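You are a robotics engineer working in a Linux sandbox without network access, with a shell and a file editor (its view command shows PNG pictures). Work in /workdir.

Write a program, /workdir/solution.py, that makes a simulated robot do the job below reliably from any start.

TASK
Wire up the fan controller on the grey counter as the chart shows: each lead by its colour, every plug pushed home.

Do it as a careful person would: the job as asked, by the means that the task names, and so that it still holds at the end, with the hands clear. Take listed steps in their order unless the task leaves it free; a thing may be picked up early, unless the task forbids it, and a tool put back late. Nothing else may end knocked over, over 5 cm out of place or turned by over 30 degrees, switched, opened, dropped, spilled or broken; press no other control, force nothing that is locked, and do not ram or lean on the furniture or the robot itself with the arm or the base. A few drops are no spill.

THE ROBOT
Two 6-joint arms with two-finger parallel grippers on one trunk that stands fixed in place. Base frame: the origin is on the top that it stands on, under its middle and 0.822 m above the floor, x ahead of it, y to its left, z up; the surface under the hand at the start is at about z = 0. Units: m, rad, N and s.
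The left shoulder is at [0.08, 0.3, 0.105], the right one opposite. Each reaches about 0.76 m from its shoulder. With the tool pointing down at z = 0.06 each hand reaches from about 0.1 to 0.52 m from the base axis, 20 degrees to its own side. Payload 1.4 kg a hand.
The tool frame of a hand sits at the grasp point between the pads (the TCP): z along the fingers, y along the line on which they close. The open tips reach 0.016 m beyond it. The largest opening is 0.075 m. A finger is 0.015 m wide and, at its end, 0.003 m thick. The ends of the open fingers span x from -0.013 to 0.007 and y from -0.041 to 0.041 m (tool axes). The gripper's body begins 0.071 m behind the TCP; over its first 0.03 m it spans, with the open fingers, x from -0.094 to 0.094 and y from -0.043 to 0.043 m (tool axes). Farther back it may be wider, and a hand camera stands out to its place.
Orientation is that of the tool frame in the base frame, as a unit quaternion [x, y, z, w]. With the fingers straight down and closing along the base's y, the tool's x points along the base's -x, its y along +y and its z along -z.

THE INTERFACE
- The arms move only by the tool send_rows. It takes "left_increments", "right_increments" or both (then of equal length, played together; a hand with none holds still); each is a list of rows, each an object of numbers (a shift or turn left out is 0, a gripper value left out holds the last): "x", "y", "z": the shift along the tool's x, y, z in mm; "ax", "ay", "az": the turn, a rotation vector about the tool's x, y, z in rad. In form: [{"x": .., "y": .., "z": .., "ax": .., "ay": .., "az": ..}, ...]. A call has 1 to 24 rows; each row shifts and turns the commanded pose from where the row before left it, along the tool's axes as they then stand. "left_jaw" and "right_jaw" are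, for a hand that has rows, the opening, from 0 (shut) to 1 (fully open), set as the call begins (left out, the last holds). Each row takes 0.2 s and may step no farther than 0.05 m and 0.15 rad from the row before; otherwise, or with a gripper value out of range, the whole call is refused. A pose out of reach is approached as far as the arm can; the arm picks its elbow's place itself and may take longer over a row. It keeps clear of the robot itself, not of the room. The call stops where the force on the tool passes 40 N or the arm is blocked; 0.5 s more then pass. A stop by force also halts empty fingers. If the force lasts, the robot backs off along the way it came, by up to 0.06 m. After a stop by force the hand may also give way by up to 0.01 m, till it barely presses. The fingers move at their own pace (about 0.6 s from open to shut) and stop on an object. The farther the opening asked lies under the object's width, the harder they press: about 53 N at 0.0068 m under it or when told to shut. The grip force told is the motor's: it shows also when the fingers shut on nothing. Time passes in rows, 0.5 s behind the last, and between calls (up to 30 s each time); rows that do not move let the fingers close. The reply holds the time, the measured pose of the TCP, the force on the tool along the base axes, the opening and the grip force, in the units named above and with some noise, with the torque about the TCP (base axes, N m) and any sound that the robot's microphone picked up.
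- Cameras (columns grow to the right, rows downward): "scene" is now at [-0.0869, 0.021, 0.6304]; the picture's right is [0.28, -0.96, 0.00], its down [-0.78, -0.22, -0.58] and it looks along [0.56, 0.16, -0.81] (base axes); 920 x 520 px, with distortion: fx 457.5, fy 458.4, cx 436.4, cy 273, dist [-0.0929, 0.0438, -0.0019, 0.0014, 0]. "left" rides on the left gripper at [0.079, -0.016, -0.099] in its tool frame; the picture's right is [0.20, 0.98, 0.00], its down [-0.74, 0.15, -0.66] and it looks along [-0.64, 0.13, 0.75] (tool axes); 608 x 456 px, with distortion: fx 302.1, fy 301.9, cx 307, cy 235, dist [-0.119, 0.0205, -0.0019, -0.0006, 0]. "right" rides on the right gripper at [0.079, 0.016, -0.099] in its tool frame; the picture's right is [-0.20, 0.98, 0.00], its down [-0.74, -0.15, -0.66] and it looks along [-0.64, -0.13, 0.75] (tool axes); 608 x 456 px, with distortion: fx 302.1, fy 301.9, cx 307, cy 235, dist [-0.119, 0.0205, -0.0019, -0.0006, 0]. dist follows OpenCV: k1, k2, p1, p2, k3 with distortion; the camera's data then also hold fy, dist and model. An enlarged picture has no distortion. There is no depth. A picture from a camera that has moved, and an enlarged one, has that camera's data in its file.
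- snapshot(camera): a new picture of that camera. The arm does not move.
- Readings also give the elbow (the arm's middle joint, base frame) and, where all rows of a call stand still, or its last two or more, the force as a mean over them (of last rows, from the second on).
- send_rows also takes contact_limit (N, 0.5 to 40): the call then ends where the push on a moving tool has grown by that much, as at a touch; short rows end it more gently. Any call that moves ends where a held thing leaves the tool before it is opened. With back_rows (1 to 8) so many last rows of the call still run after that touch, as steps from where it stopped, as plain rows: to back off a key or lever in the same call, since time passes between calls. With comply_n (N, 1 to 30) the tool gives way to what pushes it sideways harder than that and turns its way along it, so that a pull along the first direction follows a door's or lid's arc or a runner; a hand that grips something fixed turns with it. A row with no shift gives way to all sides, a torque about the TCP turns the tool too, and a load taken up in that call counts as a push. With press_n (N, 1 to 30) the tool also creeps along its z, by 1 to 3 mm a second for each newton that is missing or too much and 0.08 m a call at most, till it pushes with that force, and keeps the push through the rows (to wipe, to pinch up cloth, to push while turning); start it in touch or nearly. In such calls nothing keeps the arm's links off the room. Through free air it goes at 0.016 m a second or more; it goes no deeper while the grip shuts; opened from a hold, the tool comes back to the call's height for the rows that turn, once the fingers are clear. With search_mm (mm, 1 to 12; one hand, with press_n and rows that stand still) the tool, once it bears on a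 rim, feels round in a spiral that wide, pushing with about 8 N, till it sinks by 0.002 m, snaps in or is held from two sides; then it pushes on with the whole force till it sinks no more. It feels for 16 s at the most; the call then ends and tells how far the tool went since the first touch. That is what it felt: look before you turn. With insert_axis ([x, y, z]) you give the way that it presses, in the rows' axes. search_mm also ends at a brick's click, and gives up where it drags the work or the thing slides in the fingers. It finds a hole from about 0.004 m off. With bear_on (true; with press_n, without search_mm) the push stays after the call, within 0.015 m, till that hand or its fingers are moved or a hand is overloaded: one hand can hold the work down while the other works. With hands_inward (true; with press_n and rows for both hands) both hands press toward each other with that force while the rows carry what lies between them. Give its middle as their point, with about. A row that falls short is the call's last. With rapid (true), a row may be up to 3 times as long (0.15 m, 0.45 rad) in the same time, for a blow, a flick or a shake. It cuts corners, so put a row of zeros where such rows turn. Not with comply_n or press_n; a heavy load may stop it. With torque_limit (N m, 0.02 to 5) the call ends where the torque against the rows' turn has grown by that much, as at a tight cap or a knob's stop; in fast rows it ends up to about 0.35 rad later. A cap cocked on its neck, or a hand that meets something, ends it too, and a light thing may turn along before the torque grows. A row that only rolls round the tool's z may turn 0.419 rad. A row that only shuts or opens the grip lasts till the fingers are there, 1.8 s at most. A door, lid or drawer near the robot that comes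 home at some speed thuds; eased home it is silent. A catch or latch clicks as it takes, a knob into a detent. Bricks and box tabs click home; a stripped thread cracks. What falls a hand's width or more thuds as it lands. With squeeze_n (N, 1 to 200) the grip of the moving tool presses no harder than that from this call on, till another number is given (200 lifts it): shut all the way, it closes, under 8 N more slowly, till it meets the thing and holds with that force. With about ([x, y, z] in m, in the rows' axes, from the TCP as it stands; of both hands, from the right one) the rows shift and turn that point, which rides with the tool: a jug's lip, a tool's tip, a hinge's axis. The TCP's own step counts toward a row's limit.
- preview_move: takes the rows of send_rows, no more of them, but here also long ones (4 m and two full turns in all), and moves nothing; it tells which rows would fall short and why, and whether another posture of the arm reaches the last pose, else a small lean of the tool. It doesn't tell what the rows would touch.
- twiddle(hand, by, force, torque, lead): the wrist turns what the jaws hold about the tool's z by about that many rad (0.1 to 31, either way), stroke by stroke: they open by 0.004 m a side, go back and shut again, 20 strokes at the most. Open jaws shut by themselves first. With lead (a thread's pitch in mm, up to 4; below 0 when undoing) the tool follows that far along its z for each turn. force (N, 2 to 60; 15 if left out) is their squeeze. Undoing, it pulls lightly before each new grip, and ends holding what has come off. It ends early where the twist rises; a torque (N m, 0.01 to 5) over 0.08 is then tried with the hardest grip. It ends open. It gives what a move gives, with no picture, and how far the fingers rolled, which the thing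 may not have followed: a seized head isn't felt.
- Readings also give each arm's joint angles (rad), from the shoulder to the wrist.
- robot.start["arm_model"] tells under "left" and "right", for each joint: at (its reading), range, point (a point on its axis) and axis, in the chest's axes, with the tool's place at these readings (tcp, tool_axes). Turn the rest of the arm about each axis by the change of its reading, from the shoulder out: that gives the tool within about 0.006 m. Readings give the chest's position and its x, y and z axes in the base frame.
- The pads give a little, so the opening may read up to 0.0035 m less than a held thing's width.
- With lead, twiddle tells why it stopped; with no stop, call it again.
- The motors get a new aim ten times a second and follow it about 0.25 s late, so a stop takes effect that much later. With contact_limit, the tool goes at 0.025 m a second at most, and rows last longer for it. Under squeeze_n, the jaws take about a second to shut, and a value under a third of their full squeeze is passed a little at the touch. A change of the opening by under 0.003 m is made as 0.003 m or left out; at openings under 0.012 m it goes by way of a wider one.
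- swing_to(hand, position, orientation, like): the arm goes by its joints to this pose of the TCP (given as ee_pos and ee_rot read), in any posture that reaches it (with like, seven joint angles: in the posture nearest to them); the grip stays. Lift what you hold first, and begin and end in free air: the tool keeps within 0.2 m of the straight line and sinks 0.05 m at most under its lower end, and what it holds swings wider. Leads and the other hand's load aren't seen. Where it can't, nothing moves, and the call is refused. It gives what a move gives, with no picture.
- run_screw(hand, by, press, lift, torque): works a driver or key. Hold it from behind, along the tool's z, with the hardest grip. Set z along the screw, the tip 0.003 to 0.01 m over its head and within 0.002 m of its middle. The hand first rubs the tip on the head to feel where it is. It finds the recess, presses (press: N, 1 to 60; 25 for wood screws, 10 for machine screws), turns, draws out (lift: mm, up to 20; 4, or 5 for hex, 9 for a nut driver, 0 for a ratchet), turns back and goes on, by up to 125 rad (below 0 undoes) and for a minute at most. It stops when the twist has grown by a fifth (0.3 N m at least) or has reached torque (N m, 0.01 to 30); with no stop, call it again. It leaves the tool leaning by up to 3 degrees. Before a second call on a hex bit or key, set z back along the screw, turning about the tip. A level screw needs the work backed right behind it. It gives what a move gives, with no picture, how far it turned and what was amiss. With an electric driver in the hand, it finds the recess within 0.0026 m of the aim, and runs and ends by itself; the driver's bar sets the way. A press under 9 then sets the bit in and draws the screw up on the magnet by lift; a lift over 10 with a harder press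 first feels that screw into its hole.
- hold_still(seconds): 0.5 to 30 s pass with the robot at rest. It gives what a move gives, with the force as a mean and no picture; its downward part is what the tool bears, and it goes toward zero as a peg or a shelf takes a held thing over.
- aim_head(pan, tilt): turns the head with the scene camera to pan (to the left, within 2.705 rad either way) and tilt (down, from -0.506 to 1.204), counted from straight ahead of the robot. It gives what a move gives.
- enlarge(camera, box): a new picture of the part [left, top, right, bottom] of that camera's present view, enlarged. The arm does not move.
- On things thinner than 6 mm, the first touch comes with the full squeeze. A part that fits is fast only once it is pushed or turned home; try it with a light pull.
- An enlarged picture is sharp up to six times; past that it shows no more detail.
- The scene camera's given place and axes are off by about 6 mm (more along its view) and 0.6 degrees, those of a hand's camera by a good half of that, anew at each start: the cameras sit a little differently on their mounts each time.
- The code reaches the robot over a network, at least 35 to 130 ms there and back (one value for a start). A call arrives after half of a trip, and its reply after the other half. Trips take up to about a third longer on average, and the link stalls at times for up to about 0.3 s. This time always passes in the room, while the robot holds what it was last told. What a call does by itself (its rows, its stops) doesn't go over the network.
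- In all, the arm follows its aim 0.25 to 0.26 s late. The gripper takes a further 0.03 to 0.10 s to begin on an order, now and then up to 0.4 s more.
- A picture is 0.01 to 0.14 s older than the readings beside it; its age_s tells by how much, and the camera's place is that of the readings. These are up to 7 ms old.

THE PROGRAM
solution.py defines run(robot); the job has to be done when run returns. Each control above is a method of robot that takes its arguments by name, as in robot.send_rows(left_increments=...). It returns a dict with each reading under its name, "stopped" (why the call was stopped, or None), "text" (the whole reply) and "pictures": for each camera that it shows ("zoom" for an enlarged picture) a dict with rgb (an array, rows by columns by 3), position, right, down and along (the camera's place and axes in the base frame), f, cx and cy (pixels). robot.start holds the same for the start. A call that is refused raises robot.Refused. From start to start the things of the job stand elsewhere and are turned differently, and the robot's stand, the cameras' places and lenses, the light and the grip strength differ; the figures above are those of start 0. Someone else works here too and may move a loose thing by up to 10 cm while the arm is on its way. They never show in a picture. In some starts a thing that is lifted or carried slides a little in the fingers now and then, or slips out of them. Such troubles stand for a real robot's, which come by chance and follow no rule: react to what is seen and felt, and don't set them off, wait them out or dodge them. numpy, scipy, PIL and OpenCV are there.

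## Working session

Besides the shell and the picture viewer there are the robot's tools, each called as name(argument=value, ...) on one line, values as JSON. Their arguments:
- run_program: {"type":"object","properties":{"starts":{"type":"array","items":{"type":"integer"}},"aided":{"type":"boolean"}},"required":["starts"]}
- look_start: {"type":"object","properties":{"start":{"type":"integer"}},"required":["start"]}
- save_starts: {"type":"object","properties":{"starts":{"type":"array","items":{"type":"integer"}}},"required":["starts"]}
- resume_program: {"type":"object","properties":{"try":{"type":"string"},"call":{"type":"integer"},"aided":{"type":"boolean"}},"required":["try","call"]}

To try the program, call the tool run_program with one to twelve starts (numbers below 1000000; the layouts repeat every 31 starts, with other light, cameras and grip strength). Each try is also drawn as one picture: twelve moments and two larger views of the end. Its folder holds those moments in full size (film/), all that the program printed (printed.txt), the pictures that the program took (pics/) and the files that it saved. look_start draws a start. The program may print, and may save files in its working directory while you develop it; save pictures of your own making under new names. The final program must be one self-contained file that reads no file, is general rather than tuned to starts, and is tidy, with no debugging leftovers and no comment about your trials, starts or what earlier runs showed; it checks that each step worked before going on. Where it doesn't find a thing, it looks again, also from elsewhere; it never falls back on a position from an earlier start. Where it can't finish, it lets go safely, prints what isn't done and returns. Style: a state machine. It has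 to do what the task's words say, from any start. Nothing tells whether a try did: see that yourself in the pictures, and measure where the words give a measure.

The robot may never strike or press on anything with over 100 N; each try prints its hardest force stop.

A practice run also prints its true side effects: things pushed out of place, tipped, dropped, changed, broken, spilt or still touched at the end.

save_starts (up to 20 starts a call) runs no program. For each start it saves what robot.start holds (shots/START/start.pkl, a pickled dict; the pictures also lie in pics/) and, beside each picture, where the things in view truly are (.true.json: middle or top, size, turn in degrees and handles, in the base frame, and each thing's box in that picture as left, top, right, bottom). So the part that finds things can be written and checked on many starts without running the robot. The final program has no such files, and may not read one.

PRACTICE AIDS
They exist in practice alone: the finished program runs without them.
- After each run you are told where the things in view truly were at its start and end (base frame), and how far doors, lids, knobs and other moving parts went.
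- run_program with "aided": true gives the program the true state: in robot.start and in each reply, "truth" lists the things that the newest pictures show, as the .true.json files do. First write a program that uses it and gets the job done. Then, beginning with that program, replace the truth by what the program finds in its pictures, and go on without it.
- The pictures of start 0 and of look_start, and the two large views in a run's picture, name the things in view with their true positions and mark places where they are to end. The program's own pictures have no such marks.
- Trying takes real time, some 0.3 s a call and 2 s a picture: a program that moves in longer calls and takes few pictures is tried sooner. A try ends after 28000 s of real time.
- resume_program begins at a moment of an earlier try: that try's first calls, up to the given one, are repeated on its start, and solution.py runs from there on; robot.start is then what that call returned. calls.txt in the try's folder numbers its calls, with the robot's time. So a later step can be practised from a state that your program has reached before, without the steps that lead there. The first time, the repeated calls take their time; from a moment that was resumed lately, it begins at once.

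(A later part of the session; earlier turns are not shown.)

View /workdir/view/m0.png

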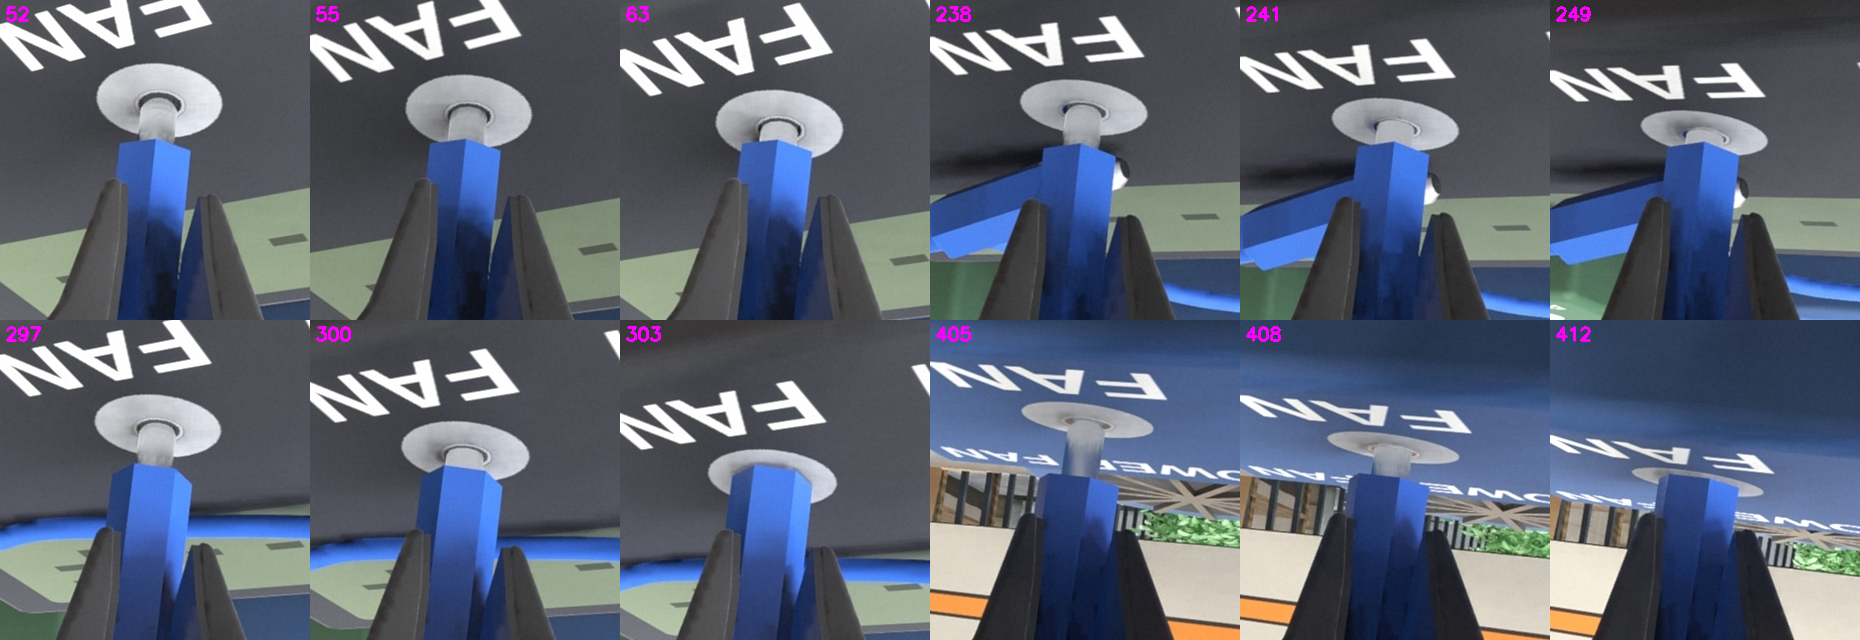

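```bash
cd /workdir && wc -l dev/parts/*.py && ls runs | tail -5
```

```text
  103 dev/parts/00_head.py
   82 dev/parts/10_kin.py
  358 dev/parts/20_vision.py
  156 dev/parts/30_arm.py
  136 dev/parts/40_world.py
  399 dev/parts/50_job.py
 1234 total
027_start0
028_start0
029_start0
030_start0
031_start0
```

```bash
cd /workdir && cat dev/parts/00_head.py dev/parts/30_arm.py
```

```text
"""Wires the fan controller: each plug is picked up, stood upright in the fingers and pushed into its socket."""
import re
from dataclasses import dataclass
from itertools import product

import cv2
import numpy as np
from numpy.linalg import norm
from scipy.spatial.transform import Rotation

# The chart, in an order that works outward from the middle, so that a hand never works between two arches of cable.
WIRING = [("blue", "controller FAN", "blower FAN"), ("white", "controller ALARM", "buzzer ALARM"),
          ("green", "controller MEAT", "hub MEAT"), ("yellow", "controller PIT", "hub PIT"),
          ("red", "controller POWER", "battery POWER"), ("orange", "battery LIGHT", "grill LIGHT")]

# The leads: hue range in degrees, and the measures of their plugs.
HUES = {"red": (-14, 12), "orange": (17, 35), "yellow": (39, 76), "green": (115, 160), "blue": (205, 240)}
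PIN_LENGTH = {"yellow": 0.014, "green": 0.014, "white": 0.014, "blue": 0.010, "red": 0.010, "orange": 0.010}
PIN_RADIUS = {"yellow": 0.00175, "green": 0.00175, "white": 0.00175, "blue": 0.00275, "red": 0.00275, "orange": 0.00275}
BODY, RADIUS, CORNER_RADIUS = 0.028, 0.0056, 0.006
TETHER = 0.31  # how far from its seated end a lead's free plug may be taken

# The screwed-down devices, measured from the controller's middle socket: sockets (x, y), blocks (x0, x1, y0, y1, top).
RING_RADIUS, TOP = 0.0095, 0.040
SOCKETS = {
    "controller PIT": (0, 0.1), "controller MEAT": (0, 0.05), "controller ALARM": (0, 0),
    "controller FAN": (0, -0.05), "controller POWER": (0, -0.1),
    "hub PIT": (0.1825, 0.249), "hub MEAT": (0.1825, 0.193), "buzzer ALARM": (0.1825, 0.0705),
    "blower FAN": (0.1825, -0.0595), "battery POWER": (0.1825, -0.1915), "battery LIGHT": (0.1825, -0.2475),
    "grill LIGHT": (0.1825, -0.369)}
CASES = np.array([(-0.034, 0.075, -0.124, 0.124, TOP), (0.149, 0.222, 0.162, 0.279, TOP),
                  (0.149, 0.222, 0.033, 0.107, TOP), (0.149, 0.222, -0.099, -0.018, TOP),
                  (0.149, 0.222, -0.278, -0.160, TOP), (0.149, 0.222, -0.405, -0.331, TOP)])
TABS = np.array([(0.008, 0.032, -0.146, 0.146, 0.005), (0.173, 0.198, -0.427, 0.301, 0.005)])
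BACKDROP = np.array([(0.228, 0.300, 0.170, 0.270, 0.14), (0.222, 0.262, 0.048, 0.092, 0.07),
                     (0.222, 0.295, -0.138, -0.020, 0.045), (0.225, 0.300, -0.400, -0.335, 0.18),
                     (0.285, 0.400, -0.300, 0.220, 0.50)])

# The robot: links, joint ranges, and what stands on the counter (base frame).
SIDE = {"left": 1, "right": -1}
UPPER_ARM, FOREARM, FOREARM_BEND, WRIST, HAND = 0.264, 0.2522, 0.2403, 0.074, np.array([0.044, 0.0, 0.166])
JOINT_LOW = np.array([-2.58, -1.535, 0.55, -1.535, -1.535, -2.059])
JOINT_HIGH = np.array([2.58, 2.059, 3.054, 1.535, 1.535, 2.059])
JOINT_STIFFNESS = np.array([300.0, 380.0, 400.0, 13.0, 11.0, 9.0])
JOINT_LAG = np.array([2.0, 5.0, 4.0, 9.0, 9.0, 8.0]) / 1000  # how far friction leaves a joint behind its command
PARK = {"left": np.array([1.2, -0.1, 1.4, 1.3, 0.0, 0.0]), "right": np.array([-0.9, -0.2, 1.5, 1.4, 0.0, 0.0])}
ROBOT_FEET = np.array([(0.0, 0.125, 0.24, 0.36, 0.165), (0.0, 0.125, -0.36, -0.24, 0.165),
                       (0.02, 0.10, 0.20, 0.40, 0.02), (0.02, 0.10, -0.40, -0.20, 0.02),
                       (-0.10, 0.07, -0.07, 0.07, 0.70)])

# The hand (tool frame): edges of an open finger, balls (x, y, z, radius) that fill a finger and the rest.
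FINGER_EDGES = np.array([
    [[0.0045, 0.0373, 0.0158], [-0.0036, 0.0373, 0.0159]], [[-0.0033, 0.0373, 0.0164], [-0.0134, 0.0375, 0.0061]],
    [[0.0072, 0.0368, 0.0152], [0.0070, 0.0387, -0.0199]], [[0.0072, 0.0402, 0.0144], [0.0069, 0.0442, -0.0069]]])
FINGER_BALLS = np.array([(0.001, 0.002, 0.011, 0.004), (-0.012, 0.002, 0.001, 0.004), (-0.030, 0.004, -0.014, 0.004),
                         (-0.058, 0.007, -0.041, 0.005), (-0.086, 0.008, -0.069, 0.006), (0.001, 0.004, -0.020, 0.006),
                         (-0.003, 0.012, -0.050, 0.012)])
HAND_BALLS = np.array([(x, y, -0.092, 0.02) for x in (-0.074, -0.044, -0.012) for y in (-0.023, 0.023)]
                      + [(-0.044, 0, -0.13, 0.04), (-0.044, 0, -0.18, 0.04), (0.04, 0, -0.11, 0.02),
                         (0.088, -0.012, -0.11, 0.02), (0.088, 0.012, -0.11, 0.02)])
PINCH = np.array([0.001, 0.0, 0.011])  # where the pads hold a plug
REACH = 0.021  # how far the plug's body is to stand out from there
FULL_OPENING, PICK_OPENING = 0.075, 0.024
LIGHT_GRIP, FIRM_GRIP = 1.5, 200
PICK_TILTS = np.radians([33, 24, 14])  # the more the hand is tilted, the less the plug has to be turned later
INSERT_TILT, UPRIGHT_ENOUGH, STEEPEST_TILT, GREATEST_LEAN = np.radians([23, 37, 43, 32])

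# How far off a held plug may be from the expected reach, offset, side, angle and slew.
DOUBT_TAKEN = np.array([0.005, 0.002, 0.0012, 0.10, 0.04])
DOUBT_FIRM = np.array([0.002, 0.002, 0.0010, 0.04, 0.02])
DOUBT_TURNING = np.array([0.002, 0.002, 0.0008, 0.12, 0.02])
DOUBT_SLIPPED = np.array([0.007, 0.004, 0.0012, 0.35, 0.04])

UP = np.array([0.0, 0.0, 1.0])


class Setback(Exception):
    """A step did not work; the job goes on from a fresh look."""


def unit(vectors):
    return vectors / np.maximum(norm(vectors, axis=-1, keepdims=True), 1e-12)


def ramp(values, zero, one):
    return np.clip((values - zero) / (one - zero), 0, 1)


def wrap(angle):
    return (angle + np.pi) % (2 * np.pi) - np.pi


def lattice(*values):
    """Every combination of these values, one to a row."""
    return np.stack(np.meshgrid(*values), axis=-1).reshape(-1, len(values))


def bearing(vector):
    return np.arctan2(vector[1], vector[0])


def direction(heading, rise=0.0):
    return np.stack([np.cos(heading) * np.cos(rise), np.sin(heading) * np.cos(rise), np.sin(rise) + 0 * heading], axis=-1)


# --------------------------------------------------------------------------- the arms

def enlarge(robot, camera, box):
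    reply = robot.enlarge(camera=camera, box=[int(round(edge)) for edge in box])
    return View.of(reply["pictures"]["zoom"])


class Arm:
    """One arm: its readings, the pose that it was last told, and its hand camera."""

    def __init__(self, robot, hand):
        self.robot, self.hand = robot, hand
        self.heard = ""
        self.read(robot.start)
        self.told = self.place, self.axes
        picture = robot.start["pictures"][hand]
        lens = View.of(picture)
        self.lens = View(lens.rgb, (lens.origin - self.place) @ self.axes, lens.axes @ self.axes, lens.focal, lens.centre)
        self.grey = None
        self.offsets = []  # places as the scene camera gave them, and how far off this hand found them
        self.parked = False

    def read(self, reply):
        hand, side = self.hand, SIDE[self.hand]
        self.place = np.array(reply[hand + "_ee_pos"], float)
        self.axes = Rotation.from_quat(reply[hand + "_ee_rot"]).as_matrix()
        self.force = np.array(reply[hand + "_wrist_force"], float)
        self.opening = reply[hand + "_gripper_width"]
        angles = reply[hand + "_joint angles"]
        self.joints = np.array([-side * angles[0], angles[1], angles[3], angles[4],
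                                -side * (angles[5] - np.pi / 2), -side * angles[6]])
        self.stopped = reply.get("stopped")
        self.heard += "".join(line for line in reply.get("text", "").splitlines() if line.startswith("heard"))

    @property
    def posture(self):
        """The joint angles that the arm was last told."""
        joints = inverse(self.hand, *self.told, -0.5)
        return self.joints if joints is None else joints

    def play(self, poses, step, rest=0, opening=None, **options):
        """Leads the tool along straight lines through poses; False if it was stopped or fell short."""
        if opening is not None:
            options[self.hand + "_jaw"] = opening / FULL_OPENING
        path = [self.told]
        for place, axes in poses:
            start, start_axes = path[-1]
            turn = Rotation.from_matrix(start_axes.T @ axes).as_rotvec()
            count = int(np.ceil(max(norm(place - start) / step, norm(turn) / 0.14)))
            path += [(start + (place - start) * part, start_axes @ Rotation.from_rotvec(turn * part).as_matrix())
                     for part in np.arange(1, count + 1) / max(count, 1)]
        path += path[-1:] * rest
        return all(self.send(path[first:first + 25], options) for first in range(0, len(path) - 1, 24))

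    def send(self, path, options):
        rows = [dict(zip(("x", "y", "z", "ax", "ay", "az"), map(float, [
            *(end[0] - start[0]) @ start[1] * 1000, *Rotation.from_matrix(start[1].T @ end[1]).as_rotvec()])))
                for start, end in zip(path, path[1:])]
        reply = self.robot.send_rows(**{self.hand + "_increments": rows}, **options)
        self.read(reply)
        self.told, self.parked = path[-1], False
        if "out of reach" in reply["text"]:
            self.told = self.place, self.axes
            return False
        if self.stopped:
            named = re.search(r"stopped in row (\d+)", reply["text"])
            row = max(int(named[1]), 1) if named else len(rows)
            (start, _), (end, axes) = path[row - 1:row + 1]
            line = unit(end - start)
            self.told = end + line * (line @ (self.place - end)), axes
        return not self.stopped

    def shift(self, offset, turn=np.eye(3), step=0.02, **options):
        """Shifts and turns the told pose (base axes)."""
        return self.play([(self.told[0] + offset, turn @ self.told[1])], step, **options)

    def grip(self, opening, **options):
        self.play([], 1, rest=4, opening=opening, **options)

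    def touch(self, depth, limit=3.0):
        """Sinks until the hand meets something; False if it met nothing."""
        self.shift(-depth * UP, step=0.003, contact_limit=limit)
        return bool(self.stopped)

    def follow(self, postures, step=0.03, **options):
        """Goes through postures along straight lines of the joints."""
        poses = []
        for start, end in zip([self.posture, *postures], postures):
            for count in range(1, 200):
                leg = [forward(self.hand, start + (end - start) * part / count) for part in range(count + 1)]
                if all(norm(a[0] - b[0]) < step and np.trace(a[1].T @ b[1]) > 1 + 2 * np.cos(0.13)
                       for a, b in zip(leg, leg[1:])):
                    break
            poses += leg[1:]
        return self.play(poses, step, **options)

    def solve(self, place, axes):
        joints = inverse(self.hand, place, axes, -0.05)
        if joints is None:
            raise Setback("the place is out of reach")
        return joints

    def settle(self, offset, turn=np.eye(3)):
        """Shifts and turns the tool finely: each joint arrives as if the hand sank, so that it always lags alike."""
        place, axes = self.told[0] + offset, turn @ self.told[1]
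        joints = self.solve(place, axes)
        rising = self.solve(place + 0.006 * UP, axes) - joints
        run_up = np.where(rising < -1e-6, -1, 1) * np.maximum(abs(rising), 2.5 * JOINT_LAG)
        return self.follow([joints + run_up, joints], step=0.004, rest=2)

    def press(self, offsets, point, force):
        """Leads the tool from where it is through offsets while a point of it (tool frame) exerts this force."""
        place, axes = forward(self.hand, self.joints)
        way = [self.joints] + [self.solve(place + offset, axes) for offset in offsets]
        return self.follow([joints + force @ jacobian(self.hand, joints, point) / JOINT_STIFFNESS
                            + np.clip(4 * (joints - last), -JOINT_LAG, JOINT_LAG) for last, joints in zip(way, way[1:])],
                           step=0.005, rest=2)

    def own_place(self, place):
        """Where this arm's readings will put a place that the scene camera gave."""
        weights = [1 / (0.05 ** 2 + norm(place - seen) ** 2) for seen, _ in self.offsets]
        return place + sum(weight * offset for weight, (_, offset) in zip(weights, self.offsets)) / (5 + sum(weights))

    def holds_plug(self):
        return 0.0075 < self.opening < 0.0135

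    def look(self, point, width):
        """An enlargement round a point (tool frame), that many of the camera's pixels wide; a view in the tool frame."""
        size = np.array(self.lens.rgb.shape[1::-1], float)
        half = size * min(width / size[0], 1) / 2
        middle = np.clip(self.lens.project(point), half, size - half)
        view = enlarge(self.robot, self.hand, [*(middle - half), *(middle + half)])
        return View(view.rgb, self.lens.origin, self.lens.axes, view.focal, view.centre)

    def in_base(self, view, axes):
        return View(view.rgb, self.place + axes @ view.origin, view.axes @ axes.T, view.focal, view.centre)

    def look_at(self, point, width):
        return self.in_base(self.look((point - self.place) @ self.axes, width), self.axes)

    def calibrate(self):
        """Finds the hand camera's true place and the counter's colour in it, over three backgrounds."""
        side, views, greys = SIDE[self.hand], [], []
        for x, y in ((0.30, 0.28), (0.27, 0.26), (0.24, 0.24), (0.27, 0.20), (0.30, 0.16)):
            place, axes = np.array([x, y * side, 0.13]), tool_axes(-side * 1.9, 0.15)
            self.follow([self.solve(place, axes)], opening=FULL_OPENING)
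            views.append(self.look(PINCH, 270))
            greys.append(np.median(views[-1].rgb[:150].reshape(-1, 3), axis=0))
            if len(views) >= 2:
                origin, score = fit_hand_camera(views)
                if score > 0.55:
                    self.lens.origin = origin
                    break
        self.grey = np.median(greys, axis=0)
```

```bash
cd /workdir && cat dev/parts/50_job.py
```

```text
# --------------------------------------------------------------------------- the job

class Held:
    """A plug in the fingers (tool frame)."""

    def __init__(self, colour, pose, score):
        self.pose, self.score, self.reach, self.angle = pose, score, pose[0], pose[3]
        (self.front,), (self.axis,) = held_pose(pose[None])
        self.tip = self.front + PIN_LENGTH[colour] * self.axis

    @property
    def lean(self):
        """How far from upright it is to meet its socket: one that lies across the fingers is stood up there."""
        if self.angle < UPRIGHT_ENOUGH:
            return 0.0
        return self.angle - np.clip(self.angle - GREATEST_LEAN, INSERT_TILT, STEEPEST_TILT)


@dataclass
class Plan:
    """How a plug is to be taken, and where to lay it down if it cannot go straight to its socket."""
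    cost: float
    plug: Plug
    hand: str
    tilt: float
    flipped: bool = False
    rest: Plug = None


class Job:
    """The state machine: each state is a method that returns the next one."""

    def __init__(self, robot):
        self.robot = robot
        self.arms = {hand: Arm(robot, hand) for hand in SIDE}
        self.counter = Counter(robot)
        self.attempts = dict.fromkeys(SOCKETS, 0)
        self.colour = self.socket = self.other_end = None
        self.plan = self.arm = self.held = self.ring = self.level = None
        self.seating_hands, self.approaches = {}, 0

    def run(self):
        state = self.prepare
        while state:
            try:
                state = state()
            except (Setback, self.robot.Refused) as trouble:
                print(f"{self.colour} lead, {self.socket}: {trouble}")
                state = self.recover

    # ---- moving about

    def travel(self, *goals, **options):
        """Takes the working arm through postures, over everything that stands between them."""
        arm = self.arm
        way = self.counter.route(arm.hand, [arm.posture, *goals], not arm.holds_plug())
        if not arm.follow(way[1:] if arm.parked else way, **options):
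            raise Setback("the arm was stopped on its way")

    def park(self, arm):
        """Takes an arm out of the scene camera's sight."""
        if not arm.parked:
            arm.parked = arm.follow([at_height(arm.hand, arm.posture, max(arm.place[2], 0.24)), PARK[arm.hand]], step=0.045)

    # ---- planning

    def can_take(self, hand, plug, tilt, flipped=False):
        place, axes = plug.grasp(tilt, flipped)
        return (inverse(hand, place, axes, 0.08) is not None and inverse(hand, place + 0.05 * UP, axes, 0.05) is not None
                and self.counter.clearance(place, axes) > (0.002 if plug.centre[2] > TOP else 0.004))

    def insertion(self, hand):
        """Cost and heading of the best way for this arm to work at the present socket; None if there is none."""
        socket, options = self.counter.socket(self.socket), []
        for turn in np.linspace(-0.8, 0.8, 9):
            heading = bearing(shoulder(hand) - socket) + turn
            axes = tool_axes(heading, -INSERT_TILT)
            place = socket + REACH * UP - axes @ PINCH
            if all(inverse(hand, place + rise * UP, axes, 0.1) is not None for rise in (0, 0.04)):
                room = min(self.counter.clearance(place + 0.01 * UP, axes), 0.02)
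                options.append((0.01 * abs(turn) - room - min(self.counter.arch_distance(place, axes), 0.03), heading))
        return min(options, default=None)

    def spots(self):
        """Places on the open counter that the present lead can reach, and a measure of the clutter there."""
        counter = self.counter
        grid = lattice(np.arange(0.10, 0.50, 0.025), np.arange(-0.35, 0.58, 0.025), [0.006])
        blocks = np.vstack([CASES, TABS, BACKDROP])
        free = (block_distance(counter.to_panel(grid), blocks) > 0.035) & (block_distance(grid, ROBOT_FEET) > 0.04)
        if self.other_end in counter.seated:
            free &= norm(grid - counter.socket(self.other_end), axis=1) < TETHER - 0.04
        return grid[free], counter.clutter([colour for colour in PIN_LENGTH if colour != self.colour])

    def resting_poses(self, plug):
        """Places and directions for a plug to be laid down in, the cheapest first."""
        spots, clutter = self.spots()
        options = []
        for heading in np.radians(np.arange(0, 360, 15)):
            axis = direction(heading)
            crowding = np.max([ramp(clutter(spots + along * axis), 0.02, 0.008)
                               for along in (0.02, 0, -0.02, -0.04)], axis=0)
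            costs = norm(spots - plug.centre, axis=1) + 0.06 * abs(wrap(heading - plug.heading)) + 0.15 * crowding
            options += [(cost, Plug(spot, axis)) for cost, spot in zip(costs, spots)]
        return sorted(options, key=lambda option: option[0])

    def lay_plan(self, plug, hand, tilt, flipped, poses):
        """The cheapest way for this hand to lay a plug where it can be taken for seating; None if there is none."""
        def ready(option):
            return any(all(self.can_take(other, Plug(option.centre, direction(option.heading + turn)), PICK_TILTS[1])
                           for turn in (0, 0.3, -0.3)) for other in self.seating_hands)

        return next((Plan(0.5 + cost, plug, hand, tilt, flipped, option) for cost, option in poses
                     if self.can_take(hand, option, tilt, flipped) and ready(option)), None)

    def plans(self, plug):
        """Ways to get this plug into a hand that can seat it."""
        def best_tilt(hand, tilts, flipped):
            return next((tilt for tilt in tilts if self.can_take(hand, plug, tilt, flipped)), None)

        found = [Plan(cost + 0.3 * (PICK_TILTS[0] - tilt), plug, hand, tilt)
                 for hand, cost in self.seating_hands.items() if (tilt := best_tilt(hand, PICK_TILTS, False)) is not None]
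        if not found:
            poses = self.resting_poses(plug)
            found = [self.lay_plan(plug, hand, tilt, flipped, poses) for hand, flipped in product(SIDE, (False, True))
                     if (tilt := best_tilt(hand, np.radians([0, 15, -15, 30, -30]), flipped)) is not None]
        return [plan for plan in found if plan]

    # ---- looking with the hand camera

    def sight_plug(self, expected, width, tolerance, depth_doubt):
        """The loose plug near the expected one."""
        view = self.arm.look_at(expected.centre, width)
        found = find_plugs(view, view.colour_map(self.colour, self.arm.grey),
                           lambda pixel: view.at_height(pixel, expected.centre[2]), depth_doubt)
        near = [Plug(centre, direction(bearing(axis)), score) for score, centre, axis in found
                if score > 0.65 and norm(centre - expected.centre) < tolerance]
        return min(near, default=None, key=lambda plug: norm(plug.centre - expected.centre) - 0.1 * plug.score)

    def sight_held(self, usual, doubt, width=170, floor=None):
        """Fits the plug in the fingers in a close picture, which it returns."""
        arm = self.arm
        if not arm.holds_plug():
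            raise Setback("the plug has left the fingers")
        view = arm.look(held_pose(usual[None] + [0.003, 0, 0, 0, 0, 0])[0][0], width)
        mask = view.colour_map(self.colour, arm.grey)
        fit = fit_held_plug(view, mask, self.colour, usual, doubt, floor)
        if fit[1] < 0.6:
            other = fit_held_plug(view, mask, self.colour, usual, DOUBT_SLIPPED)
            fit = other if other[1] > fit[1] + 0.15 else fit
        self.held = Held(self.colour, *fit)
        if self.held.score < 0.35:
            raise Setback("the plug is not properly in the fingers")
        return view

    def sight_socket(self, reach=0.005, width=170, turning=False):
        """Fits the held plug and the socket's ring in one picture; the ring's face also tells the true vertical."""
        arm, usual = self.arm, self.held.pose.copy()
        if turning:
            hole, up = (self.ring - arm.place) @ self.axes, UP @ self.axes
            usual[3] = np.arctan2(*(hole - PINCH)[[0, 2]]) - usual[1] / norm(hole - PINCH)
            view = self.sight_held(usual, DOUBT_TURNING, width, (hole - 0.0005 * up, up))
        else:
            view = self.sight_held(usual, DOUBT_FIRM, width)
        hidden = np.zeros(view.rgb.shape[:2], np.uint8)
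        corners = np.hstack(held_corners(view, self.held.pose[None], (0, BODY)))[0]
        cv2.fillConvexPoly(hidden, cv2.convexHull(corners.astype(np.int32)), 1)
        ring, up, score = fit_ring(arm.in_base(view, self.axes), self.ring, reach, cv2.dilate(hidden, np.ones((7, 7))) > 0)
        if score < 0.4:
            raise Setback("the socket is not seen under the plug")
        righting = turn_between(up, UP)
        self.ring, self.level = arm.place + righting @ (ring - arm.place), righting @ self.level

    @property
    def axes(self):
        """The tool's true axes."""
        return self.level @ self.arm.axes

    @property
    def to_hole(self):
        """The way from the pin's tip to the middle of the socket's face."""
        return self.ring - self.arm.place - self.axes @ self.held.tip

    @property
    def depth(self):
        return self.to_hole[2]

    @property
    def miss(self):
        return norm(self.to_hole[:2])

    @property
    def lean(self):
        """How far the pin points toward the camera's side, from straight into the socket."""
        return np.arcsin(np.cross(-UP, self.axes @ self.held.axis) @ self.axes[:, 1])

    # ---- states

    def prepare(self):
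        for arm in self.arms.values():
            arm.calibrate()
            self.park(arm)
        for pan, tilt in ((0.28, 0.98), (0.2, 0.9), (0.36, 1.04)):
            self.counter.aim(pan, tilt)
            if self.counter.find_devices():
                return self.survey
        print("Not done: the controller and its devices were not found.")
        return None

    def survey(self):
        """Chooses the next empty socket, finds a plug for it and decides how to take it."""
        empty = [(colour, socket, other) for colour, *ends in WIRING for socket, other in (ends, ends[::-1])
                 if socket not in self.counter.seated and self.attempts[socket] < 8]
        if not empty:
            return self.finish
        self.colour, self.socket, self.other_end = empty[0]
        self.attempts[self.socket] += 1
        for arm in self.arms.values():
            self.park(arm)
        costs = {hand: way[0] for hand in SIDE if (way := self.insertion(hand))}
        self.seating_hands = {hand: 5 * extra for hand in costs if (extra := costs[hand] - min(costs.values())) < 0.02}
        self.counter.photograph()
        plugs = self.counter.loose_plugs(self.colour)[:1 if self.other_end in self.counter.seated else 2]
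        plans = [plan for plug in plugs if plug.score > 0.65 for plan in self.plans(plug)]
        if not plans:
            raise Setback("no plug lies where a hand can take it")
        self.plan = min(plans, key=lambda plan: plan.cost - min(plan.plug.score, 0.9))
        self.arm, self.held = self.arms[self.plan.hand], None
        return self.pick

    def pick(self):
        """Comes down over the plug in steps, looking each time, and takes it near its rear end."""
        arm, plan = self.arm, self.plan
        plug = Plug(arm.own_place(plan.plug.centre), direction(plan.plug.heading))
        place, axes = plug.grasp(plan.tilt, plan.flipped)
        self.travel(arm.solve(place + 0.05 * UP, axes), opening=PICK_OPENING)
        for height, width, tolerance in ((0.022, 380, 0.05), (0.012, 220, 0.025)):
            plug = self.sight_plug(plug, width, tolerance, 0.004)
            if plug is None:
                raise Setback("the plug is not where it was")
            place, axes = plug.grasp(plan.tilt, plan.flipped)
            arm.shift((place - arm.place) * [1, 1, 0], axes @ arm.axes.T)
            if not arm.shift(place + height * UP - arm.place, axes @ arm.axes.T, step=0.01):
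                raise Setback("the hand cannot get to the plug")
        for _ in range(3):
            arm.touch(0.03)
            ground = min(centre[2] - radius for centre, radius in zip(*hand_balls(arm.place, arm.axes, PICK_OPENING)))
            plug = self.sight_plug(Plug(np.array([*plug.centre[:2], ground + RADIUS]), plug.axis), 200, 0.02, 0.001) or plug
            place, axes = plug.grasp(plan.tilt, plan.flipped)
            error = (place - arm.place) * [1, 1, 0]
            if abs(error @ plug.axis) < 0.003 and norm(error) < 0.005 and abs(axes[:, 1] @ arm.axes[:, 0]) < 0.2:
                break
            arm.shift(0.012 * UP)
            arm.shift((place - arm.place) * [1, 1, 0], about(2, wrap(bearing(axes[:, 1]) - bearing(arm.axes[:, 1]))))
        arm.grip(0, squeeze_n=FIRM_GRIP)
        if not arm.holds_plug():
            raise Setback("the fingers missed the plug")
        offset = plug.centre - plan.plug.centre
        if norm(offset) < 0.03:
            arm.offsets.append((plan.plug.centre, offset))
        arm.shift(0.04 * UP, step=0.01)
        if plan.rest:
            return self.lay_down
        self.sight_held(np.array([REACH - 0.002, -0.002, 0, np.pi / 2 - plan.tilt, 0, 0]), DOUBT_TAKEN)
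        return self.carry

    def lay_down(self):
        """Puts the plug where a hand can take it for seating."""
        arm, plan = self.arm, self.plan
        place, axes = plan.rest.grasp(plan.tilt, plan.flipped)
        self.travel(arm.solve(place + 0.04 * UP, axes))
        arm.shift(-0.018 * UP)
        arm.touch(0.04)
        arm.grip(PICK_OPENING)
        arm.shift(0.05 * UP, step=0.01)
        return self.survey

    def carry(self):
        """Brings the plug over its socket; a second plug goes by way of the first, clear of the other leads."""
        arm, counter = self.arm, self.counter
        self.ring, self.level, self.approaches = arm.own_place(counter.socket(self.socket)), np.eye(3), 0
        axes = tool_axes(self.insertion(arm.hand)[1], self.held.lean - self.held.angle)
        stops = [counter.socket(self.other_end) + 0.1 * UP] if self.other_end in counter.seated else []
        postures = [inverse(arm.hand, point - axes @ self.held.tip, axes) for point in stops]
        self.travel(*[joints for joints in postures if joints is not None],
                    arm.solve(self.ring + 0.035 * UP - axes @ self.held.tip, axes))
        arm.settle(-0.015 * UP)
        self.sight_socket(0.022, 300)
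        arm.offsets.append((counter.socket(self.socket), self.ring - counter.socket(self.socket)))
        return self.aim

    def aim(self):
        """Brings the pin's tip over the hole and lowers it till it bears there."""
        arm = self.arm
        self.approaches += 1
        if self.approaches > 8:
            raise Setback("the plug does not go in")
        lean = self.held.lean
        for count in range(6):
            ahead = unit(np.cross(UP, self.axes[:, 1]))
            turn = turn_between(self.axes @ self.held.axis, ahead * np.sin(lean) - UP * np.cos(lean))
            straight = np.trace(turn) > 1 + 2 * np.cos(0.04 + 0.015 * count)
            if count and straight and self.miss < 0.0008 + 0.0001 * count and -0.007 < self.depth < -0.001:
                break
            turn = np.eye(3) if straight else turn
            arm.settle(self.ring + 0.004 * UP - arm.place - turn @ self.axes @ self.held.tip, turn)
            self.sight_socket()
        resting = arm.force[2]
        arm.shift(self.to_hole * [0.5, 0.5, 1] - 0.002 * UP, step=0.001, rest=1)
        for _ in range(3):
            if arm.force[2] < resting + 1.2:
                arm.shift(-0.001 * UP, rest=1)
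        self.sight_socket()
        if self.miss > 0.002 or self.depth < -0.001:
            return self.back_off
        return self.stand if lean else self.push

    def back_off(self):
        for pull in (0, 5, 12):
            self.arm.press([(self.depth + 0.005) * UP], self.held.tip, pull * UP)
            self.sight_socket()
            if self.depth < -0.002:
                break
        return self.aim

    def stand(self):
        """With the pin's tip caught in the hole, leads the hand round it in a light grip till the plug is upright."""
        arm, effort = self.arm, 1.2
        arm.grip(0, squeeze_n=LIGHT_GRIP)
        for _ in range(8):
            lean, axis, across = self.lean, self.axes @ self.held.axis, self.axes[:, 1]
            step, length = min(lean + 0.03, 0.25), (self.held.tip - PINCH) @ self.held.axis
            turns = [Rotation.from_rotvec(-across * step * part) for part in (1 / 3, 2 / 3, 1)]
            offsets = [length * (axis - turn.apply(axis) * (1 - 0.1 * turn.magnitude())) for turn in turns]
            axis = turns[1].apply(axis)
            arm.press(offsets, self.held.tip, 1.5 * axis + effort * np.cross(across, axis))
            self.sight_socket(turning=True)
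            if self.lean < 0.05 or self.miss > 0.003 or self.held.reach < 0.013:
                break
            effort += 0.5 * (lean - self.lean < 0.6 * step)
        arm.press([np.zeros(3)], self.held.tip, -1.5 * UP)
        arm.grip(0, squeeze_n=FIRM_GRIP)
        self.sight_socket()
        upright = abs(self.lean) < 0.1 and not self.held.lean
        return self.push if upright and self.miss < 0.002 else self.back_off

    def push(self):
        """Pushes the plug home, harder only once its pin is seen to have entered."""
        arm = self.arm
        arm.heard = ""
        for force in (3, 7):
            arm.press([-0.001 * UP], self.held.tip, -force * UP)
        self.sight_socket()
        if abs(self.lean) > 0.12 or self.miss > 0.002 or self.depth < 0.0015:
            return self.back_off
        for force in range(11, 30, 3):
            arm.press([-0.001 * UP], self.held.tip, -force * UP)
            if arm.stopped or "snap" in arm.heard and arm.force[2] > 14:
                break
        self.sight_socket(0.008)
        if self.depth < PIN_LENGTH[self.colour] - 0.002:
            return self.back_off
        self.counter.seated[self.socket] = self.colour
        return self.release

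    def release(self):
        arm = self.arm
        arm.press([np.zeros(3)], self.held.tip, -1.0 * UP)
        arm.grip(PICK_OPENING)
        arm.shift(-0.08 * arm.axes[:, 2], step=0.01, contact_limit=5)
        return self.survey

    def recover(self):
        """Lifts the hand clear; a plug that it still holds goes back on the open counter."""
        arm, plan = self.arm, self.plan
        if not arm or arm.parked:
            return self.survey
        if arm.holds_plug() and not plan.rest:
            arm.grip(0, squeeze_n=FIRM_GRIP)
            arm.shift(0.04 * UP, step=0.005)
            here = Plug(arm.place * [1, 1, 0], direction(bearing(arm.axes[:, 0])))
            self.plan = self.lay_plan(here, arm.hand, PICK_TILTS[0], False, self.resting_poses(here))
            if self.plan:
                return self.lay_down
        arm.grip(PICK_OPENING, squeeze_n=FIRM_GRIP)
        arm.shift(0.04 * UP, step=0.01)
        return self.survey

    def finish(self):
        for arm in self.arms.values():
            self.park(arm)
        missing = [socket for socket in SOCKETS if socket not in self.counter.seated]
        print("Not done: no plug is home in " + ", ".join(missing) if missing else "All twelve plugs are home.")
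        return None


def run(robot):
    Job(robot).run()
```

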